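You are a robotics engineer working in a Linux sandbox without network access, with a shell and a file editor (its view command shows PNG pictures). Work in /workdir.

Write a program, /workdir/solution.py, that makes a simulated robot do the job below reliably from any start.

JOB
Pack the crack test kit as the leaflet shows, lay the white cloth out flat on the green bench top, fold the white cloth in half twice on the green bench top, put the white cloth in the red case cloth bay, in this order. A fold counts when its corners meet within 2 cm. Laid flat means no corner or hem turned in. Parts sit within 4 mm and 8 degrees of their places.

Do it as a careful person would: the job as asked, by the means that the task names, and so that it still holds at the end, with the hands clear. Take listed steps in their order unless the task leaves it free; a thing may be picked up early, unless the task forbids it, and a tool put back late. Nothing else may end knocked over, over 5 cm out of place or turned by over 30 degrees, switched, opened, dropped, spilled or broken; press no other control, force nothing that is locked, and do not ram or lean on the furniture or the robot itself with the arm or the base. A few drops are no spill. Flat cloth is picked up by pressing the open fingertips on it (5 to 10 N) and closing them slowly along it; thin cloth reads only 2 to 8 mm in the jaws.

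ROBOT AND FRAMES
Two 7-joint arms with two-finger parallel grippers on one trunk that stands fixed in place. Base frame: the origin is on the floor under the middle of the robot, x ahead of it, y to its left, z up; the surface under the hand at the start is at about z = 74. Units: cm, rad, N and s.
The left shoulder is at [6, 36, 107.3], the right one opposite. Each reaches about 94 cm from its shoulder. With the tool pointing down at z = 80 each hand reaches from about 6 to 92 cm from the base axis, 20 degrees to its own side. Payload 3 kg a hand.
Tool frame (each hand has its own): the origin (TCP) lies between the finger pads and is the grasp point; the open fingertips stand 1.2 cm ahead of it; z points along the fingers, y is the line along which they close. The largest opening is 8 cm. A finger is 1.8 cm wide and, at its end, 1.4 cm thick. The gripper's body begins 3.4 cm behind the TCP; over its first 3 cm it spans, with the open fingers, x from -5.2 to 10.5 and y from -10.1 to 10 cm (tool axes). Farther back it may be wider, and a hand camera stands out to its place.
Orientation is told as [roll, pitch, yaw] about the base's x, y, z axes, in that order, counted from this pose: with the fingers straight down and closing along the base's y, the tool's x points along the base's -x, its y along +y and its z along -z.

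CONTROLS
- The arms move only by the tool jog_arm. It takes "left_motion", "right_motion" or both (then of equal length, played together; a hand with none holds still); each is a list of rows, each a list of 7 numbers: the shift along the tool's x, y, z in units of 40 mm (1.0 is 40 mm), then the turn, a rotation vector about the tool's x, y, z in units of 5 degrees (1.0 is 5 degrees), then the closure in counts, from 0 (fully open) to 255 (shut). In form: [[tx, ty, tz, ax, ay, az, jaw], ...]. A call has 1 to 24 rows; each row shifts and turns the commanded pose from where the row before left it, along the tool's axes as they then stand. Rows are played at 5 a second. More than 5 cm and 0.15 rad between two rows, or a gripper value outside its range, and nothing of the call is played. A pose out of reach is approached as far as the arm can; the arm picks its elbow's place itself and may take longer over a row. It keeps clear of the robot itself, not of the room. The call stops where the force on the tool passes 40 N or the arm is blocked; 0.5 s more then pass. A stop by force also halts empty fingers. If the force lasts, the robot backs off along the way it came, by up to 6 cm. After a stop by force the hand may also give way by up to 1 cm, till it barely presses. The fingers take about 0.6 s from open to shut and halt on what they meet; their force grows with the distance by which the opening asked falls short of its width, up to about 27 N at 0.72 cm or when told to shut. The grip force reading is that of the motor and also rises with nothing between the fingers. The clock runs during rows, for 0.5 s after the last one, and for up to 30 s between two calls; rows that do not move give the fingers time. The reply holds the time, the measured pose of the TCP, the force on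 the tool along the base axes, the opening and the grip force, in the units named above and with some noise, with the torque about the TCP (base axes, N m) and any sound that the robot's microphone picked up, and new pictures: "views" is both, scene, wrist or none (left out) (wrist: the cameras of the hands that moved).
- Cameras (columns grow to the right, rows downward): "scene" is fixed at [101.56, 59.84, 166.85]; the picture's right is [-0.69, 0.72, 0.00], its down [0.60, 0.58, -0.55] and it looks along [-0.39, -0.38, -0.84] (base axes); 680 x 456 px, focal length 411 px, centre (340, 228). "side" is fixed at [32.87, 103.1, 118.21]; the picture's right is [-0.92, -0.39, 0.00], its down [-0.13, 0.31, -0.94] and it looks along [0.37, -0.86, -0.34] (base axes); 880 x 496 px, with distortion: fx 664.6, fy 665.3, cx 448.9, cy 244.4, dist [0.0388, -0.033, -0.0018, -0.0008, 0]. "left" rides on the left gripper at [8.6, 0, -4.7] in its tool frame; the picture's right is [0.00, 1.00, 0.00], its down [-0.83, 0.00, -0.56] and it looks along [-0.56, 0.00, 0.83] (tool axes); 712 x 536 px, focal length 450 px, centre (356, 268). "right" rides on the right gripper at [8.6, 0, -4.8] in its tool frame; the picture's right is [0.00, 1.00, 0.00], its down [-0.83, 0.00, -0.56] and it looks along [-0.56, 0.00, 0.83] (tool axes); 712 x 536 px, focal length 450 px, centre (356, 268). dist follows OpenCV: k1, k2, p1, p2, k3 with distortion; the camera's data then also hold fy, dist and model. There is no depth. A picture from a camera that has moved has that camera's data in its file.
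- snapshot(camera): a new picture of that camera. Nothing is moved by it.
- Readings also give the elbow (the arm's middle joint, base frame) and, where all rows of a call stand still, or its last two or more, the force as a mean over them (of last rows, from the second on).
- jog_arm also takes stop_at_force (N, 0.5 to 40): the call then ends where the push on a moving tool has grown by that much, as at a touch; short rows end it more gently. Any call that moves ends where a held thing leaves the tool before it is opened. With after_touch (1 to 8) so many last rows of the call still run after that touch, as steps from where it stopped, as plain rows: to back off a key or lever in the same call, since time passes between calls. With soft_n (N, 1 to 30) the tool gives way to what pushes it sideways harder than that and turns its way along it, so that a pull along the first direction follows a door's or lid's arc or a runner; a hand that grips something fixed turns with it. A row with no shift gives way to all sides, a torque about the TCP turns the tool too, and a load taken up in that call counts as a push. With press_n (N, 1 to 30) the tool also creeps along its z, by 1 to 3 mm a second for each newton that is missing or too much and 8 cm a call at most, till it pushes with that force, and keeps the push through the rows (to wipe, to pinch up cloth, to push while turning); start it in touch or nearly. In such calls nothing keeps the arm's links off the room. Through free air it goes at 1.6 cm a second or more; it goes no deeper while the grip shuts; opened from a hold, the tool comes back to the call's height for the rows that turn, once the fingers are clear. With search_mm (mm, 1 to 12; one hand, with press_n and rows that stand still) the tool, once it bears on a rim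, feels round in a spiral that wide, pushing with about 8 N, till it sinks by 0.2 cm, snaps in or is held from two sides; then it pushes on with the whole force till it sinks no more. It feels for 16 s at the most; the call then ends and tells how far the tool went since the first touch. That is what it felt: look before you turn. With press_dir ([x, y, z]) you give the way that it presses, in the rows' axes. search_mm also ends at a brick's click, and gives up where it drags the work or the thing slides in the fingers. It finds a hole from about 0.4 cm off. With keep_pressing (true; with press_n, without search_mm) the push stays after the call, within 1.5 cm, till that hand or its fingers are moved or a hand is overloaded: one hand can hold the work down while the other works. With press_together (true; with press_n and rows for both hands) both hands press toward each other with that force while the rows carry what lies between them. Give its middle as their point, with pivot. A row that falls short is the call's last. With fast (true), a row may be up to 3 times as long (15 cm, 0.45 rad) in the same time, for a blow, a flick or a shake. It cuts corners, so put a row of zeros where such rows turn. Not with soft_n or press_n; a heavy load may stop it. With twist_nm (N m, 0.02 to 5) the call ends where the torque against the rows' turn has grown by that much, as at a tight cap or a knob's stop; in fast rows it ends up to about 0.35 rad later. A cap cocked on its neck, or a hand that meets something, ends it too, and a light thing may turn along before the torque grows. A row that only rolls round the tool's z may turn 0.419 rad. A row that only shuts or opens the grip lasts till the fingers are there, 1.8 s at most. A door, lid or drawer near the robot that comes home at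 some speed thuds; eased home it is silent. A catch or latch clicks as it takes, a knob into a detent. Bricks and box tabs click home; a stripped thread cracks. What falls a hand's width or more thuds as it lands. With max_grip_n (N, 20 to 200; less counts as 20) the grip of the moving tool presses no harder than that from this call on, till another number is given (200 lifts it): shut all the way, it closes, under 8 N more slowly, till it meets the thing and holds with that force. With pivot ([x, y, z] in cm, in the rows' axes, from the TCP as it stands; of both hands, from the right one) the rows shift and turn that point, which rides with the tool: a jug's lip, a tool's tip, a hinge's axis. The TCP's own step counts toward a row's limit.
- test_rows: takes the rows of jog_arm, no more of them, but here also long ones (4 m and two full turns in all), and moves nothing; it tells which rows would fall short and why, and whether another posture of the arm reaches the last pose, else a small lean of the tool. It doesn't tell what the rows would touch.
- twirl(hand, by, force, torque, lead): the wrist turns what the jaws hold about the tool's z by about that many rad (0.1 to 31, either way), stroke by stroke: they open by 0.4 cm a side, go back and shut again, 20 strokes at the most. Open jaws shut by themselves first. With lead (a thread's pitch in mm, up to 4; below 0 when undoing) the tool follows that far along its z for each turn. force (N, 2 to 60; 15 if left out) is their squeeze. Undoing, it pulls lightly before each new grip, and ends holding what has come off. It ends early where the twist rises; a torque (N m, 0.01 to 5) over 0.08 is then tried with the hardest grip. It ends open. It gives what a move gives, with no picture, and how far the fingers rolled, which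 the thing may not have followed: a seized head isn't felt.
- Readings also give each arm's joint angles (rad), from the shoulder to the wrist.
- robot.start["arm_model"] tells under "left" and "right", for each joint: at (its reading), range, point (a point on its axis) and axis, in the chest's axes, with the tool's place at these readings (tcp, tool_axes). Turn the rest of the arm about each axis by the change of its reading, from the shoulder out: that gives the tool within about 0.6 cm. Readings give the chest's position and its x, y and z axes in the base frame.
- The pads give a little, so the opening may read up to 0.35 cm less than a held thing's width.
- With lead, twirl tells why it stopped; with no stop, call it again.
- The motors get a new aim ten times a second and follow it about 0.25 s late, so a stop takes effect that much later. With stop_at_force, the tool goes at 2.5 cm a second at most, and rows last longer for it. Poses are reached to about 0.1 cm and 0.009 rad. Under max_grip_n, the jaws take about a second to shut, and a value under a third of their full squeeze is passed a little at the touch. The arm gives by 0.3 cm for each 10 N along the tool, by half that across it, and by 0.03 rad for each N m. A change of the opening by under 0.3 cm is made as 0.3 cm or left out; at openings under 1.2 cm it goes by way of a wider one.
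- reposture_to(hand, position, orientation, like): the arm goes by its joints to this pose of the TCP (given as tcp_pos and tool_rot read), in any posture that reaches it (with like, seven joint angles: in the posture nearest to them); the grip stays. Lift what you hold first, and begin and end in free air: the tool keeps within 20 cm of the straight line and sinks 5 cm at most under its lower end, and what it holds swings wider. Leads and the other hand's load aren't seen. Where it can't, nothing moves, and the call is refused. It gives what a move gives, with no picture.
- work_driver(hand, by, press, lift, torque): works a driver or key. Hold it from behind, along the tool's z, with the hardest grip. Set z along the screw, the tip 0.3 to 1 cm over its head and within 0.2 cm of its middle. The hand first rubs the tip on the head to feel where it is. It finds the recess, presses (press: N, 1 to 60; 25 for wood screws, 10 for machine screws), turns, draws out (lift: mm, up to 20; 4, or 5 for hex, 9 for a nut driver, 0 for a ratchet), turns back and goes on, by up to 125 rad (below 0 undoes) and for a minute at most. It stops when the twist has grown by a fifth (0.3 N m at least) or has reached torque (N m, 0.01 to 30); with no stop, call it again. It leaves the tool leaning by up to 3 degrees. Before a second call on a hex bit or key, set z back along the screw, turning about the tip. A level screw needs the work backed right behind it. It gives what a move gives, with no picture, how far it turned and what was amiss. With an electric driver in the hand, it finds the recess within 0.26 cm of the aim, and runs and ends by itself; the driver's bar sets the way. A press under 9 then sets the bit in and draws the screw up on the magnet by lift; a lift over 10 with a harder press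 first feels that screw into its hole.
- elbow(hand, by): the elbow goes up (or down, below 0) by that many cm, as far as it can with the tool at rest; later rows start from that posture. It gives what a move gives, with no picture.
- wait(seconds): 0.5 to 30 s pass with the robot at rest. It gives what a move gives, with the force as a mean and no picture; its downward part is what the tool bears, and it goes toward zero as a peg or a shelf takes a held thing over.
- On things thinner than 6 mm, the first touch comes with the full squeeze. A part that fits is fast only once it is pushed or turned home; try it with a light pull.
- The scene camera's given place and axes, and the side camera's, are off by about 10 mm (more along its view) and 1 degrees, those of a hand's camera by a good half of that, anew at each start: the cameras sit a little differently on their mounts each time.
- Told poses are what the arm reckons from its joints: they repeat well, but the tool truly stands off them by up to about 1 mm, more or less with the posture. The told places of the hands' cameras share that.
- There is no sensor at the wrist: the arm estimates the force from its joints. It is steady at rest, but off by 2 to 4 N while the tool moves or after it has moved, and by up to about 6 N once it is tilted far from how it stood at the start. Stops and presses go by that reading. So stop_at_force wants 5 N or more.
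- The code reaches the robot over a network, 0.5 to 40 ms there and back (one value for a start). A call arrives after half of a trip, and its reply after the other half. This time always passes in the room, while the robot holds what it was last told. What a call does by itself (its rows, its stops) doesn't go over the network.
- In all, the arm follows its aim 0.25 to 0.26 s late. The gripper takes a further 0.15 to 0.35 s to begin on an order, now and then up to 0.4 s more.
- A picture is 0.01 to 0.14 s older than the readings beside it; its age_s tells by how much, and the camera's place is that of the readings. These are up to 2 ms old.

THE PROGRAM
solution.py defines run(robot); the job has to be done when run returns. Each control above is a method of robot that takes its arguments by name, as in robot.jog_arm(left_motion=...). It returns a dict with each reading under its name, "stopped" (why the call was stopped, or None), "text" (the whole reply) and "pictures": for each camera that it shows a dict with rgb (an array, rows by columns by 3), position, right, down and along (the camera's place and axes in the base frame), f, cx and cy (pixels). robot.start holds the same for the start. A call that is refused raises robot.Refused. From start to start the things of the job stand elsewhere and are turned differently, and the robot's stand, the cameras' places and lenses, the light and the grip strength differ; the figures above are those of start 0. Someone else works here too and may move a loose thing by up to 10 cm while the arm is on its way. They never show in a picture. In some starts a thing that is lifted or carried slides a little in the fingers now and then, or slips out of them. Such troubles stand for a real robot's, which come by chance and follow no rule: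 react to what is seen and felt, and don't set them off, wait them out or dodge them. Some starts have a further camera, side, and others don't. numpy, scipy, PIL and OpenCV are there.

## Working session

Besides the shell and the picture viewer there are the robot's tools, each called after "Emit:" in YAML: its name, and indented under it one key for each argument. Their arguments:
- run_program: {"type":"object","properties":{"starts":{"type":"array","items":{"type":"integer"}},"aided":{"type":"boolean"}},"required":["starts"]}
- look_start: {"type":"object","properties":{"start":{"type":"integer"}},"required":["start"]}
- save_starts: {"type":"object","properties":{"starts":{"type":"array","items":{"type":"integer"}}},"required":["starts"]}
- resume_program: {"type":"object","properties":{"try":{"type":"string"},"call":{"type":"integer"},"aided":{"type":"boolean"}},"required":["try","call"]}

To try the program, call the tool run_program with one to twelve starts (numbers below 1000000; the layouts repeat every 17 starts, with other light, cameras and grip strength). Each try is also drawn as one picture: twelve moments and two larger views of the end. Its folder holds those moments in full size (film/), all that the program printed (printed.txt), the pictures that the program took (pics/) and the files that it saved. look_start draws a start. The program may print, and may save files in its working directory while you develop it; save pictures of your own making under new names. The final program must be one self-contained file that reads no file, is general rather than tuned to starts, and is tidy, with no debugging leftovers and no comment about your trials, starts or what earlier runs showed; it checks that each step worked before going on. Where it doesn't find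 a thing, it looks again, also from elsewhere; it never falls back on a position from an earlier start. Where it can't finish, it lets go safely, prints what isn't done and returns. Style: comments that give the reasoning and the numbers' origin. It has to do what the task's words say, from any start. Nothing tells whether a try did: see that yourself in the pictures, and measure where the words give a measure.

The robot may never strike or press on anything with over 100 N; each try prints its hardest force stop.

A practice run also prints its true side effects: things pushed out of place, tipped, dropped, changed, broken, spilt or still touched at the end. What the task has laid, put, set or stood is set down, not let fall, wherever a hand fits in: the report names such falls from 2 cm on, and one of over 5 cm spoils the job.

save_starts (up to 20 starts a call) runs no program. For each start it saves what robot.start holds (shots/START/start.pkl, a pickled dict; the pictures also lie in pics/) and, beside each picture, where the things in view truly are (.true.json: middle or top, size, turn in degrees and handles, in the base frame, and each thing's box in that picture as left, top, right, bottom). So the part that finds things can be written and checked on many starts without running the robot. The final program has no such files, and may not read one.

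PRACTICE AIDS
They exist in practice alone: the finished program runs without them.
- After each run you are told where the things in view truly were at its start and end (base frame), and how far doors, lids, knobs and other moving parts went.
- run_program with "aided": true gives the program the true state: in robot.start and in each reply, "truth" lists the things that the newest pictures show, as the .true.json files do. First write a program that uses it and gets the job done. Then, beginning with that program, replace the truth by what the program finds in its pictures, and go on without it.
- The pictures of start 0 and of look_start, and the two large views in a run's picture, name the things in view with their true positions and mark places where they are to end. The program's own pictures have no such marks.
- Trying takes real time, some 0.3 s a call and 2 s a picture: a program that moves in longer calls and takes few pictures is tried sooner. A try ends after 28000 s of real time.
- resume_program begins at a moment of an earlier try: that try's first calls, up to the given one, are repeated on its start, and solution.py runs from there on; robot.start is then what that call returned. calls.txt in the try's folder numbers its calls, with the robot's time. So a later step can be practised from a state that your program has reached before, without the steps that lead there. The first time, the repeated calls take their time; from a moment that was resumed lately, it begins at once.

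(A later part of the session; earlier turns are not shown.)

```bash
cd /workdir; cat dev/m7_sheet.py; cat dev/t1.py; cat dev/t_log.py; cat /tmp/f.py
```

```text
# ---------------------------------------------------------------- seeing the cloth

CLOTH_SIDE = 37.0
STRIPE = 0.85
CELL = 0.1


def left_of(v):
    return np.array([-v[1], v[0]])


def bearing_of(v):
    return math.atan2(v[1], v[0])


def line_through(points):
    line = cv2.fitLine(points.astype(np.float32), cv2.DIST_HUBER, 0.1, 0.01, 0.01).ravel().astype(float)
    return line[2:], line[:2]


def crossing(first, second):
    (p, u), (q, v) = first, second
    return p + u * ((q - p) @ left_of(v)) / (u @ left_of(v))


@dataclass(frozen=True)
class Corner:
    """A corner of the cloth's outline, the ways its two legs run, and how unlike a true corner it is."""
    xy: np.ndarray
    legs: tuple
    doubt: float


class Sheet:
    """The cloth from above. The pictures are projected on the level z between the places low and high,
    each spot from the one that sees it most steeply; the cloth is the largest pale patch off the columns."""

    def __init__(self, views, low, high, z, columns=()):
        self.low = np.array(low)
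        xs, ys = (np.arange(a, b, CELL) for a, b in zip(low, high))
        spots = lattice(xs, ys, [z]).reshape(len(xs), len(ys), 3)
        steepest, cover, self.light, self.blue = np.zeros((4, len(xs), len(ys)), np.float32)
        for view in views:
            pixels = np.clip(view.project(spots), -9, 9999).astype(np.float32)
            pale = (1 - view.map("bench")) * (1 - view.map("red")) * (1 - view.map("dark"))
            free, pale, tones = (cv2.remap(layer, pixels, None, cv2.INTER_LINEAR) for layer in (view.map("free"), pale, view.tones))
            steep = (free > 0.99) * unit(view.eye - spots)[..., 2]
            better = steep > steepest
            steepest[better], cover[better] = steep[better], pale[better]
            self.light[better], self.blue[better] = tones[better, 2], tones[better, 1] - tones[better, 0]
        coarse = spots[::5, ::5]
        taken = np.min([np.ones(coarse.shape[:2])] + [column.distance(coarse) for column in columns], axis=0) < 0.4
        cover[np.kron(taken, np.ones((5, 5), bool))[:len(xs), :len(ys)]] = 0
        patches, _ = ndimage.label(ndimage.binary_opening(cv2.GaussianBlur(cover, (0, 0), 1) > 0.5, iterations=2))
        self.mask = ndimage.binary_fill_holes(patches == 1 + np.bincount(patches.ravel(), minlength=2)[1:].argmax())
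        self.area = self.mask.sum() * CELL ** 2
        # Less than half the twice folded cloth is no cloth.
        self.found = self.area > CLOTH_SIDE ** 2 / 8
        self.whole = self.found and not (ndimage.binary_dilation(self.mask, iterations=4) & (steepest == 0)).any()
        if self.found:
            contour = max(cv2.findContours(self.mask.astype(np.uint8), cv2.RETR_EXTERNAL, cv2.CHAIN_APPROX_NONE)[0], key=len)
            ring = ndimage.gaussian_filter1d(self.low + CELL * contour[:, 0, ::-1], 1.5, axis=0, mode="wrap")
            run = np.r_[0, np.cumsum(np.linalg.norm(np.diff(ring, axis=0), axis=1))]
            self.outline = np.transpose([np.interp(np.arange(0, run[-1], CELL), run, ring[:, i]) for i in (0, 1)])
            self.middle = self.low + CELL * np.argwhere(self.mask).mean(0)
            self.depth = CELL * ndimage.distance_transform_edt(self.mask)

    def read(self, layer, xy):
        return ndimage.map_coordinates(layer, np.moveaxis((xy - self.low) / CELL, -1, 0), order=1)

    def profile(self, layer, xy, along, steps):
        """The layer along a line through xy, as a mean over 1.2 cm across it."""
        return self.read(layer, xy + steps[:, None, None] * along + np.linspace(-0.6, 0.6, 7)[:, None] * left_of(along)).mean(1)

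    def edge(self, xy, outward):
        """How far outward from xy the cloth ends; 0 where no edge is seen within 4 cm."""
        steps = np.arange(-4, 4.01, CELL / 2)
        covered = self.profile(self.mask.astype(float), xy, outward, steps) > 0.5
        return steps[covered].max() if covered.any() and not covered[-1] else 0.0

    def stripe(self, xy, along):
        """How far along from xy the middle of the nearest blue stripe lies."""
        steps = np.arange(-4, 4.01, CELL / 2)
        blue = ndimage.gaussian_filter1d(self.profile(self.blue, xy, along, steps), STRIPE / CELL)
        return steps[np.argmax(np.where(np.abs(steps) < 2.5, blue, -9))]

    def inner_spots(self, depth):
        """Spots 1 cm apart that lie at least this far inside the outline."""
        return self.low + np.argwhere(self.depth[::10, ::10] > depth) * 10 * CELL

    def corners(self):
        """The outline's corners, the likeliest first. A true corner is square, its hems are straight and
        the pattern runs along them; where a crease meets a hem, that hem runs slantwise into the corner."""
        ring, reach, corners = self.outline, round(3.5 / CELL), []
        ahead, back = (unit(np.roll(ring, shift, 0) - ring) for shift in (-reach, reach))
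        sharpness = np.where(self.read(self.depth, ring + ahead + back) > 0, dot(ahead, back), -1)
        for index in np.flatnonzero((sharpness > -0.6) & (sharpness == ndimage.maximum_filter1d(sharpness, reach, mode="wrap"))):
            sides = [ring[(index + way * np.arange(6, reach)) % len(ring)] for way in (1, -1)]
            lines = [line_through(side) for side in sides]
            legs = tuple(u * np.sign(u @ (p - ring[index])) for p, u in lines)
            if abs(legs[0] @ legs[1]) < 0.7:
                xy, steps = crossing(*lines), np.arange(0.5, 3.7, 0.2)
                light = self.read(self.light, xy + steps[:, None, None] * legs[0] + steps[:, None] * legs[1])
                slantwise = (light - light.mean(0) - light.mean(1)[:, None] + light.mean()).std()
                crooked = max(np.std((side - p) @ left_of(u)) for side, (p, u) in zip(sides, lines))
                corners.append(Corner(xy, legs, abs(legs[0] @ legs[1]) / 0.3 + slantwise / 0.03 + crooked / 0.1))
        return sorted(corners, key=lambda corner: corner.doubt)

    def quad(self, angle):
        """The four sides' crossings, near left, near right, far right and far left for one who faces about
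        the heading angle, and the heading that is truly square to the cloth."""
        middle, _, degrees = cv2.minAreaRect(self.outline.astype(np.float32))
        angle += wrap(math.radians(degrees) - angle, math.pi / 2)
        local = (self.outline - middle) @ turn_z(angle)[:2, :2]
        local /= np.abs(local).max(0)
        lines = [line_through(self.outline[(local[:, axis] * sign > 0) & (np.abs(local[:, 1 - axis]) < np.minimum(0.8, np.abs(local[:, axis])))])
                 for axis, sign in ((1, 1), (0, -1), (1, -1), (0, 1))]
        corners = np.array([crossing(lines[i], lines[(i + 1) % 4]) for i in range(4)])
        return corners, bearing_of(corners[2] + corners[3] - corners[0] - corners[1])

    def misfit(self, angle, depth, width):
        """By how much its sides are shorter and longer than those of a rectangle, and its corners blunt."""
        corners = self.quad(angle)[0]
        excess = np.linalg.norm(corners - np.roll(corners, -1, 0), axis=1) - [width, depth, width, depth]
        return -excess.min(), excess.max(), np.linalg.norm(self.outline - corners[:, None], axis=2).min(1).max()

trace('calibrate', 'search_part', 'plan_transfer', 'find_in_fingers+', 'take', 'lower_into', 'transfer', 'is_there', 'find_again', 'Case.fitted', 'plan_lift', 'set_fingertips', 'pinch', 'is_flat', 'Sheet.misfit', 'Arms.would_reach', 'laying_line', 'slide+')
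def cl(tag):
    t = LOG.T.get('white cloth') or {}; c = np.array(t.get('own_corners', np.zeros((4, 3))))
    d = lambda i, j: np.linalg.norm(c[i, :2] - c[j, :2])
    m = {'flat': t.get('lies_open'), 'strip': '%.1f/%.1f' % (d(0, 3), d(1, 2))}.get(tag, '%.1f' % max(d(i, j) for i in range(4) for j in range(4)))
    LOG.note('CLOTH', tag, m, c.tolist(), t.get('lies_open'), t.get('top_z')); LOG.line += ' %s %s' % (tag, m)
@logged
def run(robot):
    LOG.cap = 620; LOG.line = ''
    w = Workplace(robot); w.survey(); LOG.note('mounts', w.cameras['left'].mount, w.cameras['right'].mount)
    pack(w); LOG.line += 'packed %d' % LOG.t
    for attempt in range(2):
        try:
            s = lay_flat(w); cl('flat')
            s = fold_to_strip(w, s); cl('strip'); s.misfit(.7, 18.5, 37)
            s = fold_to_square(w, s); cl('square'); s.misfit(0, 18.5, 18.5)
            s = put_in_bay(w, s); cl('bay'); s.misfit(1.57, 18.5, 18.5)
            break
        except Mishap as m:
            LOG.note('MISHAP', m); LOG.line += ' MISHAP'; drop_over_bench(w)
    for h in HANDS: w.park(h)


import pickle, traceback
class Logged:
    """dev only: logs every call; truth goes to the log and is hidden from the program"""
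    def __init__(s, robot):
        s._r = robot; s.start = robot.start; s.Refused = robot.Refused; s.log = []; s.notes = []; s.T = {}; s.t = 0; s.cap = 1e9; s.line = ''; s.add('start', {}, robot.start)
    def add(s, name, k, r):
        e = {a: b for a, b in r.items() if a != 'pictures'}
        e['pictures'] = {c: {a: b for a, b in p.items() if a != 'rgb'} for c, p in (r.get('pictures') or {}).items()}
        s.log.append((name, k, e)); s.t = r.get('t', s.t)
        for t in r.get('truth') or []: s.T[t['name']] = t
        if r.get('stopped'): s.note('STOP', r['stopped'][:200])
    def note(s, *a):
        with np.printoptions(precision=2, suppress=True, linewidth=200):
            s.notes.append('[%d %.0fs] ' % (len(s.log) - 1, s.t) + ' '.join('%.2f' % v if isinstance(v, float) else str(v) for v in a))
    def __getattr__(s, name):
        def f(**k):
            if s.t > s.cap: raise RuntimeError('cap')
            r = getattr(s._r, name)(**k); s.add(name, k, r); return r
        return f
    def save(s):
        pickle.dump(s.log, open('log.pkl', 'wb')); open('notes.txt', 'w').write('\n'.join(s.notes) + '\n')

LOG = None
def short(v):
    if isinstance(v, Part): return '%s%s%s' % (v.kind.name, np.round(v.foot, 2).tolist(), ('y%.2f' % v.yaw if v.kind.half_length else '') + ('' if v.axes[2, 2] > .999 else ' up%s' % np.round(v.axes[:, 2], 2).tolist()))
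    if isinstance(v, Pose): return 'P%s y%.2f t%.2f r%.2f g%.1f' % (np.round(v.p, 1).tolist(), v.yaw, v.tilt, v.roll, v.gap)
    if isinstance(v, Case): return 'case%s %.3f' % (np.round(v.middle, 2).tolist(), v.yaw)
    if isinstance(v, Kind): return v.name
    if isinstance(v, (float, np.floating)): return '%.2f' % v
    if isinstance(v, np.ndarray): return str(np.round(v, 2).tolist()) if v.size <= 12 else 'arr'
    if isinstance(v, (tuple, list)): return '(' + ' '.join(short(a) for a in v[:6]) + ')'
    if isinstance(v, dict): return '{' + ' '.join('%s:%s' % (a, short(b)) for a, b in v.items()) + '}'
    if isinstance(v, (str, bool, int, np.bool_, np.integer)) or v is None: return str(v)
    return getattr(v, 'brief', '-')

def traced(f, name, args=False):
    def g(*a, **k):
        r = f(*a, **k); LOG.note(name, short([x for x in a if short(x) != '-']) if args else '', '->', short(r)); return r
    return g

def trace(*names):
    for n in names:
        args = n.endswith('+'); n = n.rstrip('+')
        if '.' in n:
            c, m = n.split('.'); setattr(globals()[c], m, traced(getattr(globals()[c], m), n, args))
        else: globals()[n] = traced(globals()[n], n, args)

def logged(go):
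    def run(robot):
        global LOG
        LOG = Logged(robot)
        try: go(LOG)
        except Exception: LOG.note(traceback.format_exc()); LOG.line += ' ' + traceback.format_exc().strip().split('\n')[-1][:90]
        finally: LOG.save(); print(LOG.line)
    return run
# dry run of the cloth steps with a fake robot that only integrates rows
__name__='x'
exec(open('/workdir/dev/o5.py').read())
import pickle
exec(open('/workdir/dev/m1_motion.py').read().split('class Unfinished')[0])
class Fake:
    def __init__(s):
        s.P={'left':(np.array([36.,52,110]),TOOL_DOWN.copy(),8.),'right':(np.array([36.,-52,110]),TOOL_DOWN.copy(),8.)}; s.n=0; s.start=s.rep()
    def rep(s):
        r={'stopped':None,'text':''}
        for h,(p,R,g) in s.P.items():
            r.update({h+'_tcp_pos':p,h+'_tool_rot':Rotation.from_matrix(R@TOOL_DOWN).as_euler('xyz'),h+'_width':max(g,.3),h+'_grip_force':20 if g<.1 else 0,h+'_wrist_force':[0,0,0]})
        return r
    def test_rows(s,**k): return {'text':''}
    def jog_arm(s,**k):
        for h in HANDS:
            rows=k.get(h+'_motion',[]); assert len(rows)<=24
            for r in rows:
                p,R,g=s.P[h]; assert np.linalg.norm(r[:3])*4<=5 and np.linalg.norm(r[3:6])*5/57.3<=.15,r
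                s.P[h]=(p+R@np.array(r[:3])*4,R@Rotation.from_rotvec(np.array(r[3:6])*5,degrees=True).as_matrix(),8-r[6]*8/255)
            s.n+=len(rows)/ (2 if len([x for x in k if 'motion' in x])==2 else 1)
        return s.rep()
def rect(c,a,d,wd):
    s=Sheet.__new__(Sheet); s.low=np.array([20.,-80]); g=lattice(np.arange(700),np.arange(1300)).reshape(700,1300,2)*CELL+s.low
    l=np.abs((g-c)@turn_z(a)[:2,:2]); s.mask=(l[...,0]<d/2)&(l[...,1]<wd/2); s.area=s.mask.sum()*.01; s.found=s.whole=True; s.light=s.mask*1.
    contour = max(cv2.findContours(s.mask.astype(np.uint8), cv2.RETR_EXTERNAL, cv2.CHAIN_APPROX_NONE)[0], key=len); s.outline=s.low+CELL*contour[:,0,::-1]; s.middle=np.array(c,float); s.depth=CELL*ndimage.distance_transform_edt(s.mask); return s
for n in (2,8,14,11):
    w,T=fake(n); w.robot=Fake(); w.arms=Arms(w.robot); e,cy=w.near_edge,w.case.middle[1]
    for k in KINDS: w.parts[k.name]=w.home(k)
    class V:
        def project(s,p): return p
        def read(s,p,c): return np.zeros(3)
    w.look=lambda h:V()
    Q=[rect((e+22,cy-45),.1,33,37),rect((e+22,cy-45),0,37,37),rect((e+20,cy-48),.7,18.5,37),rect((e+13,cy-38),0,18.5,18.5),rect(w.case.xy((-8.5,-38)),1.55,18.5,18.5)]
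    def see_cloth(w,hand='right',near=None,distance=50):
        w.look_at(hand,Q[0].middle,distance,0.); return Q.pop(0) if len(Q)>1 else Q[0]
    def see_in_bay(w): return rect(w.case.xy(Case.BAY),1.55,18.5,18.5)
    def slide_whole(*a): print('slide',a[2:]); Q.insert(0,rect(a[1].middle+a[2],.1+a[3],33,37))
    s=lay_flat(w); print(n,'flat',w.robot.n,s.quad(0)[0].round(1).tolist(),s.misfit(0,37,37)); s=fold_to_strip(w,s); s=fold_to_square(w,s); put_in_bay(w,s); print(w.robot.n); drop_over_bench(w)
```

```bash
cd /workdir; cat dev/m2_room.py dev/m3_vision.py
```

```text
# ---------------------------------------------------------------- reach and clearance

@dataclass(frozen=True)
class Column:
    """An obstacle that stands on the bench: a box with rounded corners, up to the height top."""
    middle: np.ndarray
    top: float
    half: tuple = (0.0, 0.0)
    radius: float = 0.0
    yaw: float = 0.0

    def distance(self, points):
        local = np.abs((points[..., :2] - self.middle) @ turn_z(self.yaw)[:2, :2]) - self.half
        beside = np.linalg.norm(np.maximum(local, 0), axis=-1) + np.minimum(local.max(-1), 0) - self.radius
        above = points[..., 2] - self.top
        return np.hypot(np.maximum(beside, 0), np.maximum(above, 0)) + np.minimum(np.maximum(beside, above), 0)


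def lattice(*axes):
    return np.stack(np.meshgrid(*axes, indexing="ij"), -1).reshape(-1, len(axes))


# The rigid part of the hand in the tool frame: body, connector, camera with its bracket.
HAND_POINTS = np.vstack([lattice([-1.7, 1.7], np.linspace(-10.3, 10.3, 11), [-3.4]),
                         lattice([-2.4, 2.4], np.linspace(-10.3, 10.3, 11), [-5.5, -9.5]),
                         lattice([-3.2, 3.2], np.linspace(-10.0, 10.0, 7), [-13.0]),
                         lattice([-5.2, -3.6], [-1.5, 0.0, 1.5], [-4.0, -6.3, -8.6]),
                         lattice([7.4, 9.2, 11.1], [-2.1, 0.0, 2.1], [-4.7, -6.7, -8.8]),
                         lattice([4.8], [-2.0, 2.0], [-7.0])])


def finger_points(gap):
    section = np.array([[0.0, 1.2], [1.4, 1.2], [1.4, -0.3], [2.0, -1.5], [2.6, -2.7]])
    return np.array([[x, side * (gap / 2 + y), z] for x in (-0.9, 0.9) for side in (-1, 1) for y, z in section])


def dot(a, b):
    return (a * b).sum(-1)


class Postures:
    """How an arm stands, elbow up, for each of a list of tool poses (link lengths from arm_model)."""

    def __init__(self, hand, poses):
        p, yaw, tilt, roll = (np.array(v) for v in zip(*((q.p, q.yaw, q.tilt, q.roll) for q in poses)))
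        self.p, self.axes, self.gap = p, Pose(p, yaw, tilt, roll).axes, max(q.gap for q in poses)
        fingers = self.axes[..., 2]
        flange = p - 20.7 * fingers
        wrist = flange + 8.8 * unit(SHOULDER[hand] - flange)
        for _ in range(3):
            span = np.linalg.norm(wrist - SHOULDER[hand], axis=-1)
            line = unit(wrist - SHOULDER[hand])
            left = unit(np.cross(UP, line))
            # Upper arm (32.7) and forearm (39.3) form a triangle; the forearm's axis is 0.21 rad steeper.
            drop = np.arccos(np.clip((39.3 ** 2 + span ** 2 - 32.7 ** 2) / (78.6 * span), -1, 1))[:, None] + 0.21
            forearm = np.cos(drop) * line - np.sin(drop) * np.cross(line, left)
            hinge = np.cross(forearm, fingers)
            # The wrist's hinge is square to forearm and fingers. It stays level when they are in line.
            level = np.abs(dot(fingers, left)) < 0.15
            across = unit(np.where(level[:, None], left - dot(left, fingers)[:, None] * fingers, hinge))
            wrist = flange - 8.8 * np.cross(fingers, across)
        twist = yaw + wrap(np.arctan2(-dot(across, self.axes[..., 0]), dot(across, self.axes[..., 1])) - yaw)
        twist *= 1 if hand == "left" else -1
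        bend = np.arctan2(dot(hinge, across), dot(forearm, fingers))
        # Margins in cm (a rad counts 10): elbow stretched or folded, the last joint's ends, wrist bent
        # too far either way, and a hinge that stands on end.
        self.elbow_spare = np.minimum(71.3 - span, span - 27.0)
        self.spare = np.min([self.elbow_spare, 10 * (1.9 - twist), 10 * (twist + 3.45), 10 * (2.25 - bend),
                             10 * (bend - np.where(level, -0.3, 0.3)), 10 * dot(across, left) - 2], axis=0)
        # Balls that cover the wrist, its housing (13 cm to the arm's left) and the forearm.
        back, side, self.radii = np.array([(0, 0, 5.6), (0, 4, 5.3), (0, 8.5, 5.0), (7, 8, 4.2), (14, 7, 4.0),
                                           (20, 3, 5.5), (27, 0, 6.0)]).T
        self.balls = wrist[:, None] - back[:, None] * forearm[:, None] + side[:, None] * across[:, None]

    def clearance(self, columns, load=None):
        """The least distance of the arm, and of a load's points (tool frame), from the obstacles.
        These are solid down to the bench, so a clear pose can also be reached straight from above."""
        local = np.vstack([HAND_POINTS, finger_points(self.gap)] + ([] if load is None else [load]))
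        points = np.concatenate([self.p[:, None] + local @ self.axes.transpose(0, 2, 1), self.balls], 1)
        radii = np.r_[np.zeros(len(local)), self.radii]
        over_bench = points[:, :len(HAND_POINTS), 2].min(1) - BENCH_Z
        return np.min([over_bench] + [(column.distance(points) - radii).min(1) for column in columns], axis=0)


def between(a, b):
    count = math.ceil(max(np.linalg.norm(b.p - a.p) / 2.0, abs(b.yaw - a.yaw) / 0.2, abs(b.tilt - a.tilt) / 0.2, 1))
    return [a.toward(b, i / count) for i in range(count + 1)]


def route(hand, start, goal, columns, load=None, margin=1.5):
    """Up, across and down: the lowest way that clears everything by the margin."""
    options = []
    for z in np.arange(min(start.p[2], goal.p[2]), max(start.p[2], goal.p[2], 120.0) + 1, 1.5):
        ends = [q.at_height(max(z, q.p[2])) for q in (start, goal)]
        options.append((Postures(hand, between(*ends)).clearance(columns, load).min(), ends))
        if options[-1][0] >= margin:
            break
    return max(options, key=lambda option: option[0])[1] + [goal]


CAMERA_PLACE = np.array([8.6, 0.0, -4.75])
CAMERA_AXIS = np.array([-0.556, 0.0, 0.831])
CAMERA_SLANT = 0.59


def looking(hand, xy, distance, yaw):
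    """The pose from which the hand's camera sees xy in its middle, as steeply as the arm allows."""
    poses = [Pose(np.zeros(3), yaw, slant - CAMERA_SLANT) for slant in sorted(np.arange(-0.4, 0.91, 0.05), key=abs)]
    poses = [q.but(p=at(xy, BENCH_Z) - q.axes @ (CAMERA_PLACE + distance * CAMERA_AXIS)) for q in poses]
    return poses[np.argmax(np.minimum(Postures(hand, poses).spare, 1.0))]


# ---------------------------------------------------------------- pictures

# Colours as ranges of (red - green, blue - green, brightness), in logarithms and counted from the
# bench top in the same picture, which takes out the light's and the camera's cast.
ANY = (-9.0, 9.0)
COLOURS = {"bench": ((-0.16, 0.12), (-0.14, 0.11), (-0.85, 0.5)),
           "red": ((0.75, 9.0), (-0.2, 9.0), ANY),
           "blue": ((-9.0, 0.4), (0.36, 9.0), ANY),
           "yellow": (ANY, (-9.0, -0.6), ANY),
           "wood": ((0.33, 0.8), (-0.55, -0.04), (-0.8, 0.7)),
           "white": ((0.13, 0.45), (0.0, 0.36), (-0.2, 9.0)),
           "dark": ((0.05, 0.5), (-0.05, 0.45), (-9.0, -0.2))}
# How the logarithms of red, green and blue change from any background to a thing of that colour.
HINTS = {"red": (1, -1, 0), "blue": (-1, 0, 1), "yellow": (0.5, 0.5, -1), "wood": (1, 0, -1), "white": (0.7, 0, 0.3),
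         "dark": (-0.2, -0.6, -0.2), None: (0, 0, 0)}


class Camera:
    """What is learnt about a hand's camera: how it sits off its told place (shift and turn, in its
    own axes), and the colour in which it sees the bench."""

    def __init__(self):
        self.mount = np.zeros(6)
        self.bench = None


class View:
    """One picture, with the pose of the hand that took it."""

    def __init__(self, picture, camera, hand_pose):
        self.picture, self.camera, self.hand_pose = picture, camera, hand_pose
        self.sharp = cv2.GaussianBlur(picture["rgb"].astype(np.float32), (0, 0), 0.7)
        red, green, blue = np.moveaxis(np.log(cv2.GaussianBlur(self.sharp, (0, 0), 0.9) + 4), -1, 0)
        tones = np.stack([red - green, blue - green, (red + green + blue) / 3], -1)
        greenish = (tones[..., 0] < -0.08) & (tones[..., 1] < 0.02) & (tones[..., 1] > -0.6)
        if greenish.mean() > 0.08 or camera.bench is None:
            camera.bench = np.median(tones[greenish] if greenish.any() else tones[0], axis=0)
        self.tones = tones - camera.bench
        self.maps = {"free": self._beside_fingers()}

    def _beside_fingers(self):
        free = np.zeros(self.sharp.shape[:2], np.uint8)
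        free[3:-3, 3:-3] = 1
        pose = self.hand_pose
        for finger in finger_points(pose.gap).reshape(2, 2, -1, 3).swapaxes(0, 1):
            corners = self.project(pose.p + finger.reshape(-1, 3) @ pose.axes.T)
            hull = cv2.convexHull(np.clip(corners, -3000, 3000).astype(np.int32))
            cv2.fillConvexPoly(free, hull, 0)
            cv2.polylines(free, [hull], True, 0, 50)
        return free.astype(np.float32)

    def frame(self, mount=None):
        mount = self.camera.mount if mount is None else mount
        axes = np.array([self.picture[name] for name in ("right", "down", "along")]).T
        return self.picture["position"] + axes @ mount[:3], axes @ Rotation.from_rotvec(mount[3:]).as_matrix()

    @property
    def eye(self):
        return self.frame()[0]

    def project(self, points, mount=None):
        eye, axes = self.frame(mount)
        local = (points - eye) @ axes
        centre = np.array([self.picture["cx"], self.picture["cy"]]) - 0.5
        return self.picture["f"] * local[..., :2] / np.maximum(local[..., 2:], 0.1) + centre

    def map(self, colour):
        """How far each pixel has that colour, from 0 to 1."""
        if colour not in self.maps:
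            low, high = np.array(COLOURS[colour], np.float32).T
            inside = np.minimum(self.tones - low, high - self.tones) / np.float32([0.08, 0.08, 0.2])
            self.maps[colour] = np.clip(inside.min(-1) + 0.5, 0, 1) * self.maps["free"]
        return self.maps[colour]

    def read(self, pixels, colour):
        column, row = (np.clip(np.rint(pixels[..., i]), 0, self.sharp.shape[1 - i] - 1).astype(int) for i in (0, 1))
        return self.map(colour)[row, column]

    def snap(self, edges, reach, mount=None):
        """For the points of a model's edges, the picture's edges within reach cm across them.
        Returns their pixels, the normals, which points are in view and which have found an edge."""
        pixels = self.project(edges.points, mount)
        normals = unit(self.project(edges.points + 0.01 * edges.tangents, mount) - pixels)[:, ::-1] * [-1, 1]
        normals *= np.where(dot(normals, self.project(edges.inside, mount) - pixels) < 0, -1, 1)[:, None]
        reach = np.clip(reach * self.picture["f"] / np.linalg.norm(edges.points - self.eye, axis=1), 1.5, 30.0)[:, None]
        offsets = np.arange(-reach.max() - 2.5, reach.max() + 2.51, 0.25)
        line = np.clip(pixels[:, None] + normals[:, None] * offsets[:, None], -9, 9999).astype(np.float32)
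        profile = cv2.remap(self.sharp, line[..., 0], line[..., 1], cv2.INTER_CUBIC, borderMode=cv2.BORDER_REPLICATE)
        slope, offsets = np.linalg.norm(profile[:, 9:-5] - profile[:, 5:-9], axis=2), offsets[8:-8]
        before, here, after = slope[:, :-2], slope[:, 1:-1], slope[:, 2:]
        step = np.log((np.maximum(profile[:, 16:], 0) + 4) / (np.maximum(profile[:, :-16], 0) + 4))
        fitting = (dot(step, edges.hints[:, None]) > 0.08) | ~edges.hints.any(1)[:, None]
        # A slope of 4 grey levels a pixel stands out of the grain; of two edges the nearer is preferred.
        merit = fitting * (here > 4) * (here >= np.maximum(before, after)) * np.sqrt(here) * np.maximum(1.3 - (offsets / reach) ** 2, 0)
        best = np.arange(len(pixels)), merit.argmax(1)
        shift = offsets[best[1]] + 0.125 * (before - after)[best] / np.minimum((before - 2 * here + after)[best], -1e-3)
        in_view = self.read(pixels, "free") > 0
        return pixels + normals * shift[:, None], normals, in_view, in_view & (merit[best] > 0)


@dataclass(frozen=True)
class Edges:
    """Points on a model's edges with the way the edge runs, a point on the thing's side of it,
    how the colour changes toward that side (see HINTS), and whether the edge shows at all."""
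    points: np.ndarray
    tangents: np.ndarray
    inside: np.ndarray
    hints: np.ndarray
    shown: np.ndarray

    @staticmethod
    def of(curves):
        """From a list of (points, tangents, inside, colour, shown)."""
        rows = [np.broadcast_arrays(points, tangents, inside, HINTS[colour], shown) for points, tangents, inside, colour, shown in curves]
        *vectors, shown = (np.vstack(column) for column in zip(*rows))
        return Edges(*vectors, shown[:, 0])

    def placed(self, origin, axes):
        return replace(self, points=origin + self.points @ axes.T, tangents=self.tangents @ axes.T, inside=origin + self.inside @ axes.T)


def behind(parts, points, eye):
    """Which points the parts hide from the eye."""
    hidden = np.zeros(len(points), bool)
    for part in parts:
        rays, to_balls = unit(points - eye), part.balls - eye
        depth = rays @ to_balls.T
        near = dot(to_balls, to_balls) - depth ** 2 < (part.kind.radius + 0.3) ** 2
        hidden |= (near & (depth < np.linalg.norm(points - eye, axis=1)[:, None] + 1)).any(1)
    return hidden


def agreement(views, spots):
    """For many candidate places at once, how far groups of spots have their colours, over all views.
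    spots(eye) gives [(colour, points), ...] with the points as candidates x spots x 3."""
    hits = seen = 0
    for view in views:
        groups = [(colour, view.project(points)) for colour, points in spots(view.eye)]
        hits = hits + np.array([view.read(pixels, colour).mean(-1) for colour, pixels in groups])
        seen = seen + np.array([view.read(pixels, "free").mean(-1) for _, pixels in groups])
    return hits / np.maximum(seen, 0.5)


def fit_edges(views, model, spread, reaches, screens=(), mount=lambda x: None):
    """Fits the corrections x of a thing, model(x), to the pictures. spread is how far each may be off
    (0 fixes it), reaches how far edges are sought in each round, screens are parts that may hide it.
    Returns x and the support: the share of its edges in view that lie on an edge of the picture."""
    spread = np.array(spread, float)
    x = np.zeros(len(spread))
    for reach in reaches:
        found, expected = [], 0
        for view in views:
            own = model(x * spread).own_edges(view.eye)
            edges = own.placed(*model(x * spread).frame)
            pixels, normals, in_view, hit = view.snap(edges, reach, mount(x * spread))
            shown = edges.shown & ~behind(screens, edges.points, view.eye)
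            found.append((view, own.points[hit & shown], pixels[hit & shown], normals[hit & shown]))
            expected += (in_view & shown).sum()

        def misses(x):
            origin, axes = model(x * spread).frame
            return np.concatenate([dot(view.project(origin + points @ axes.T, mount(x * spread)) - pixels, normals)
                                   for view, points, pixels, normals in found])

        x = least_squares(lambda x: np.r_[misses(x), x], x, loss="cauchy", f_scale=max(0.7, 8 * reach), max_nfev=15).x
    return x * spread, (np.abs(misses(x)) < 1.8).sum() / max(expected, 16)
```

```bash
cd /workdir; cat dev/m4_things.py
```

```text
# ---------------------------------------------------------------- the kit

@dataclass(frozen=True)
class Kind:
    """A part as it stands. Sections are (from height, to height, radius, colour), the main one first;
    the brush is a block whose half width stands in for the radius. depth is how far below its top
    the TCP goes, and mark the radius of a round button or lens on that top."""
    name: str
    sections: tuple
    depth: float
    mark: float = 0.0
    half_length: float = 0.0

    @property
    def height(self):
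        return max(section[1] for section in self.sections)

    @property
    def radius(self):
        return max(section[2] for section in self.sections)

    @property
    def width(self):
        """Between the fingers, which hold the top section."""
        return 2 * max(self.sections, key=lambda section: section[1])[2]


# In the leaflet's order. The sizes here and in Case were measured in the hand cameras' pictures.
KINDS = [Kind(colour + " can", ((0.72, 11.0, 2.6, colour), (11.67, 14.9, 2.42, colour)), 2.4) for colour in ("blue", "red", "white")]
KINDS += [Kind("torch", ((3.55, 11.07, 1.19, "yellow"), (0.0, 2.4, 1.57, "dark")), 2.4, mark=0.58),
          Kind("magnifier", ((2.15, 4.55, 1.49, "dark"), (0.0, 1.3, 1.81, "dark")), 1.15, mark=1.16),
          Kind("brush", ((1.95, 3.97, 1.26, "wood"),), 1.7, half_length=3.9)]


def circle(radius, z, angles):
    c, s = np.cos(angles), np.sin(angles)
    return np.c_[radius * c, radius * s, z + 0 * c], np.c_[-s, c, 0 * c]


def rectangle(half_x, half_y, z, count=12):
    corners = np.array([[1, 1, 1], [-1, 1, 1], [-1, -1, 1], [1, -1, 1]]) * [half_x, half_y, z]
    sides = np.roll(corners, -1, 0) - corners
    points = corners[:, None] + np.linspace(0.12, 0.88, count)[:, None] * sides[:, None]
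    return points.reshape(-1, 3), np.repeat(unit(sides), count, 0)


def round_outline(kind, eye):
    """The outline of each section of a turned part, in the part's frame: two sides and two half rims."""
    bearing, distance = math.atan2(eye[1], eye[0]), math.hypot(eye[0], eye[1])
    curves = [(*circle(kind.mark, kind.height, np.arange(24) * math.pi / 12), UP, None, kind.mark > 0 and eye[2] > kind.height + 4)]
    for low, high, radius, colour in kind.sections:
        side, beside = math.acos(min(radius / max(distance, 0.1), 1)), distance > radius + 0.3
        middle, fan = UP * (low + high) / 2, np.linspace(-0.93, 0.93, 21)
        for z, faces_eye in ((low, eye[2] < low), (high, eye[2] > high)):
            outer = z in (0, kind.height)
            if faces_eye:
                curves.append((*circle(radius, z, bearing + math.pi + (math.pi - side) * fan), middle, colour, outer))
            else:
                curves.append((*circle(radius, z, bearing + side * fan), middle, colour, beside and (outer or colour != "dark")))
        heights = np.linspace(low + 0.15, high - 0.15, 7 + 4 * round((high - low) / 3))
        for angle in (bearing - side, bearing + side):
            curves.append((circle(radius, heights, angle + 0 * heights)[0], UP, middle, colour, beside))
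    return curves


def block_outline(kind, eye):
    """The outline of the brush's block: the edges between a face turned to the eye and one turned away."""
    low, high, half_width, colour = kind.sections[0]
    middle, half = UP * (low + high) / 2, np.array([kind.half_length, half_width, (high - low) / 2])
    curves = []
    for along, direction in enumerate(np.eye(3)):
        for signs in lattice([-1, 1], [-1, 1]):
            corner = np.insert(signs, along, 0)
            steps = np.linspace(-0.85, 0.85, (21, 13, 13)[along])[:, None] * direction
            curves.append((middle + (corner + steps) * half, direction, middle, colour, (corner * (eye - middle) > half).sum() == 1))
    return curves


@dataclass(frozen=True)
class Part:
    """A part somewhere: the middle of its foot, its own axes (z from the foot to the top), and how
    deep it is sunk in a pocket."""
    kind: Kind
    foot: np.ndarray
    axes: np.ndarray
    sunk: float = 0.0

    @property
    def yaw(self):
        return math.atan2(self.axes[1, 0], self.axes[0, 0])

    @property
    def upright(self):
        return self.axes[2, 2] > 0.9

    @property
    def balls(self):
        """Centres of balls of the part's radius that fill it."""
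        kind = self.kind
        ends = max(kind.half_length - 1, 0)
        local = lattice(np.linspace(-ends, ends, 1 + int(2 * ends)), [0], np.linspace(1, kind.height - 1, int(kind.height)))
        return self.foot + local @ self.axes.T

    @property
    def column(self):
        kind = self.kind
        if self.upright:
            half = (kind.half_length, kind.radius) if kind.half_length else (0.0, 0.0)
            return Column(self.foot[:2], self.foot[2] + kind.height, half, 0.0 if kind.half_length else kind.radius, self.yaw)
        middle, size, angle = cv2.minAreaRect(self.balls[:, :2].astype(np.float32))
        return Column(np.array(middle), self.balls[:, 2].max() + kind.radius, tuple(np.array(size) / 2), kind.radius, math.radians(angle))

    def corrected(self, x):
        return replace(self, foot=self.foot + x[:3], axes=Rotation.from_rotvec(x[3:]).as_matrix() @ self.axes)

    @property
    def frame(self):
        return self.foot, self.axes

    def own_edges(self, eye):
        edges = Edges.of((block_outline if self.kind.half_length else round_outline)(self.kind, (eye - self.foot) @ self.axes))
        return replace(edges, shown=edges.shown & (edges.points[:, 2] >= self.sunk))

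    def fitted(self, views, spread=(0.5, 0.5, 0, 0, 0, 0.15), screens=(), reaches=(0.5, 0.25, 0.1)):
        """The part where the pictures show it, and their support. By default it stays on its footing."""
        x, support = fit_edges(views, self.corrected, spread, reaches, screens)
        return self.corrected(x), support


def is_there(part, views, screens):
    """Whether the pictures show the part at its place: by its colour, by its edges (but a dark part
    has none against the foam), and in a pocket by the red floor being covered."""
    low, high, radius, colour = part.kind.sections[0]
    seen, support = part.fitted(views, (0.2, 0.2, 0, 0, 0, 0.05), screens, (0.4, 0.2, 0.1))
    outlined = support > 0.45 and np.linalg.norm(seen.foot - part.foot) < (0.6 if part.sunk else 1.2)
    body = part.foot + lattice([0], [0], np.linspace(max(low, part.sunk) + 0.5, high - 0.3, 6)) @ part.axes.T
    floor = part.foot + circle(0.6 * radius, 0, np.arange(6) * math.pi / 3)[0]
    coloured, red, green = agreement(views, lambda eye: [(colour, body), ("red", floor), ("bench", floor)])
    if part.sunk and colour == "dark":
        return coloured > 0.1 and red + green < 0.15
    return coloured > 0.3 and outlined and (not part.sunk or colour == "red" or red < 0.3)


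def part_spots(kind, feet, axes, eye):
    """Spots on a part, by section, and spots 0.7 cm outside its outline, for many placings of it."""
    if kind.half_length:
        local = [("wood", lattice([-3.4, -1.2, 1.2, 3.4], [-0.8, 0.8], [2.5, 3.6])),
                 ("bench", np.vstack([lattice([-5.0, 5.0], [-0.6, 0.6], [3.0]), lattice([-3.0, 0.0, 3.0], [-2.4, 2.4], [3.0])]))]
    else:
        # A turned part is taken in axes whose x points away from the eye.
        along, sight = axes[..., 2], feet - eye
        away = unit(sight - dot(sight, along)[:, None] * along) * np.where(dot(sight, along) < 0, 1, -1)[:, None]
        axes = np.stack([away, np.cross(along, away), along], -1)
        local = [(colour, lattice([0], [-0.6 * radius, 0, 0.6 * radius], np.linspace(low + 0.4, high - 0.3, 4)))
                 for low, high, radius, colour in kind.sections]
        outside = [lattice([0], [-radius - 0.7, radius + 0.7], [low, high]) for low, high, radius, _ in kind.sections]
        outside += [circle(kind.width / 2 + 0.7, kind.height + 0.3, np.array([-0.7, 0, 0.7]))[0],
                    circle(-kind.radius - 0.7, -0.3, np.array([-0.7, 0, 0.7]))[0]]
        local.append(("bench", np.vstack(outside)))
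    return [(colour, feet[:, None] + points @ axes.transpose(0, 2, 1)) for colour, points in local]


def search_part(kind, views, places, attitudes, others):
    """The best supported placing of a part with its main section over one of the places (points on
    the surface that bears it). attitudes are (axes, height of that section's middle)."""
    low, high, _, colour = kind.sections[0]
    feet, all_axes = [], []
    for height in {height for _, height in attitudes}:
        middles = places + UP * height
        middles = middles[agreement(views, lambda eye: [(colour, middles[:, None])])[0] > 0.3]
        for other in others:
            middles = middles[other.column.distance(middles * [1, 1, 0]) > 1.0]
        for axes in [axes for axes, its_height in attitudes if its_height == height]:
            feet.append(middles - axes[:, 2] * (low + high) / 2)
            all_axes.append(np.broadcast_to(axes, (len(middles), 3, 3)))
    feet, all_axes = np.concatenate(feet), np.concatenate(all_axes)
    scores = np.zeros(len(feet))
    for first in range(0, len(feet), 20000):
        some = slice(first, first + 20000)
        *inside, outside = agreement(views, lambda eye: part_spots(kind, feet[some], all_axes[some], eye))
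        scores[some] = np.mean(inside, axis=0) * (0.25 + 0.75 * outside)
    found = [(None, 0.0)]
    while len(found) < 4 and scores.max(initial=0) > 0.3:
        best = scores.argmax()
        part, support = Part(kind, feet[best], all_axes[best]).fitted(views, screens=others)
        found.append((part, math.sqrt(support * scores[best])))
        scores[np.linalg.norm(feet - feet[best], axis=1) < 1.5] = 0
    return max(found, key=lambda option: option[1])


def standing(kind):
    low, high, *_ = kind.sections[0]
    return [(turn_z(yaw), (low + high) / 2) for yaw in np.arange(0, math.pi, 0.17 if kind.half_length else 4)]


def lying(kind):
    """On its side, the top toward any heading. A part with a wide foot rests with the top a little low."""
    sag = 0.0 if kind.radius - kind.width / 2 < 0.25 else math.atan2(kind.radius - kind.width / 2, kind.height - kind.sections[1][1])
    on_side = Rotation.from_rotvec([-math.pi / 2 - sag, 0, 0]).as_matrix()
    return [(turn_z(yaw) @ on_side, (kind.radius + kind.sections[0][2]) / 2) for yaw in np.arange(0, 2 * math.pi, 0.13)]


@dataclass(frozen=True)
class Case:
    """The case, with the can pockets along its far wall and the small pockets along its right wall."""
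    middle: np.ndarray
    yaw: float

    FLOOR, CAN_FOAM, LOW_FOAM, WALL = 74.4, 78.0, 76.4, 78.8
    CAN_POCKETS = [(12.0, -8.55), (12.0, 0.95), (12.0, 10.45)]
    TAGS = [(8.16, y) for _, y in CAN_POCKETS]
    SMALL_POCKETS = {"torch": (4.2, -11.37), "magnifier": (-2.0, -11.37), "brush": (-10.79, -11.37)}
    BAY, BAY_HALF = (-4.5, 3.85), (11.7, 11.35)

    def xy(self, local):
        return self.middle + np.asarray(local) @ turn_z(self.yaw)[:2, :2].T

    def corrected(self, x):
        return Case(self.middle + x[:2], self.yaw + x[2])

    @property
    def columns(self):
        boxes = [((side * 16.35, 0), self.WALL, (0.15, 15.5)) for side in (-1, 1)]
        boxes += [((0, side * 15.35), self.WALL, (16.5, 0.15)) for side in (-1, 1)]
        boxes += [((11.8, 0), self.CAN_FOAM, (4.6, 15.3)), ((-4.6, -11.4), self.LOW_FOAM, (11.7, 3.9))]
        return [Column(self.xy(middle), top, half, 0.0, self.yaw) for middle, top, half in boxes]

    @property
    def footprint(self):
        return Column(self.middle, self.WALL, (16.5, 15.5), 0.0, self.yaw)

    @property
    def frame(self):
        return at(self.middle, 0), turn_z(self.yaw)

    def own_edges(self, eye):
        """The rims of the pockets and the borders of the tags."""
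        around = np.linspace(0, 2 * math.pi, 40, endpoint=False)
        shapes = [circle(2.7, self.CAN_FOAM, around)] * 3 + [rectangle(0.575, 2.225, self.CAN_FOAM, 8)] * 3
        shapes += [circle(1.7, self.LOW_FOAM, around), circle(1.95, self.LOW_FOAM, around), rectangle(4.1, 1.4, self.LOW_FOAM)]
        middles = self.CAN_POCKETS + self.TAGS + list(self.SMALL_POCKETS.values())
        return Edges.of([(points + at(xy, 0), tangents, at(xy, points[0, 2]), None, True) for (points, tangents), xy in zip(shapes, middles)])

    def fitted(self, views, screens=(), reaches=(0.4, 0.2, 0.1)):
        x, support = fit_edges(views, self.corrected, (0.3, 0.3, 0.01), reaches, screens)
        return self.corrected(x), support


def search_flat(views, groups, middles, yaws):
    """The best place and turn of a thing, given by groups of coloured spots in its own frame.
    The score is the least of the groups' agreements, with their mean to break ties."""
    best = []
    for yaw in yaws:
        shares = agreement(views, lambda eye: [(colour, np.c_[middles, 0 * middles[:, 0]][:, None] + points @ turn_z(yaw).T)
                                               for colour, points in groups])
        scores = (shares.min(0) + shares.mean(0)) / 2
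        best.append((middles[scores.argmax()], yaw, scores.max()))
    return max(best, key=lambda option: option[2])


def search_case(views, near=None):
    """By the red bay, the foam on two sides of it, the bench around it and the red top of the wall."""
    groups = [("red", lattice([-13, -5, 5.5], [-5, 4, 12], [Case.FLOOR])),
              ("dark", np.vstack([lattice([8.5, 15], [-13.5, -3.8, 5.7, 14], [Case.CAN_FOAM]),
                                  lattice([-14, -6, 1], [-14.2, -8.5], [Case.LOW_FOAM])])),
              ("bench", rectangle(18.3, 17.3, 76.5, 5)[0])]
    if near is None:
        near = Case(*search_flat(views, groups, lattice(np.arange(30, 90, 1.5), np.arange(-10, 70, 1.5)), np.arange(-0.6, 0.61, 0.1))[:2])
    groups.append(("red", rectangle(16.35, 15.35, Case.WALL, 8)[0]))
    middles = near.middle + lattice(np.arange(-3, 3.1, 0.25), np.arange(-3, 3.1, 0.25))
    found = Case(*search_flat(views, groups, middles, near.yaw + np.arange(-0.1, 0.11, 0.02))[:2])
    return found.fitted(views, reaches=(0.8, 0.5, 0.3, 0.2))


def calibrate(views, case, case_spread, screens):
    """Fits the camera's mount, and the case's place as far as case_spread lets it. Views from several
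    headings tell the two apart. It begins from where each view alone shows the case."""
    camera, spread = views[0].camera, np.r_[case_spread, [0.5] * 3, [0.01] * 3]
    points = case.own_edges(None).points
    seen = [(view, view.project(origin + points @ axes.T)) for view in views for origin, axes in [search_case([view], case)[0].frame]]

    def misses(x):
        origin, axes = case.corrected(x * spread).frame
        return np.concatenate([(view.project(origin + points @ axes.T, camera.mount + (x * spread)[3:]) - pixels).ravel() / 20
                               for view, pixels in seen] + [x])

    x = least_squares(misses, np.zeros(9), loss="soft_l1", f_scale=0.2).x * spread
    case, mount = case.corrected(x), camera.mount + x[3:]
    x, support = fit_edges(views, case.corrected, spread, (0.6, 0.4, 0.25, 0.15, 0.1), screens, mount=lambda x: mount + x[3:])
    if support > 0.6:
        camera.mount = mount + x[3:]
    return case.corrected(x), support


def search_leaflet(views, case):
    """The leaflet's board (42 cm wide, 26.5 high, leaning back 13.5 cm) as a stair of obstacles.
    It is found by the white margin along its foot and its right side, from the corner between them."""
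    foot, slope = lattice([0.0], np.linspace(0.7, 30, 10), [BENCH_Z]), np.array([13.5, 0, 26.5])
    side = at((0, 0), BENCH_Z) + np.linspace(0.03, 0.4, 6)[:, None] * slope
    groups = [("white", foot + 0.02 * slope), ("bench", foot - [0.6, 0, 0]), ("white", side + [0, 0.5, 0]), ("bench", side - [0, 0.7, 0])]
    corners = case.middle + lattice(np.arange(8, 35, 0.4), np.arange(-38, 5, 0.4))
    corner, yaw, score = search_flat(views, groups, corners, np.arange(-0.24, 0.25, 0.03))
    steps = [Column(corner + turn_z(yaw)[:2, :2] @ [9.65 + 1.35 * i, 21], BENCH_Z + 5.3 * (i + 1), (9.65 - 1.35 * i, 21), 0.0, yaw)
             for i in range(5)]
    return steps, score


def search_near_edge(views, case):
    """The x at which the green begins, on the robot's side of the case."""
    xs, ys = np.arange(10, case.middle[0] - 16, 0.1), case.middle[1] + np.arange(-70, 25, 2.0)
    line = lattice(xs, ys, [BENCH_Z]).reshape(len(xs), -1, 3)
    on, off = agreement(views, lambda eye: [("bench", line + [0.25, 0, 0]), ("bench", line - [0.25, 0, 0])])
    return xs[np.argmax(ndimage.uniform_filter1d(on - off, 5))], (on - off).max()
```

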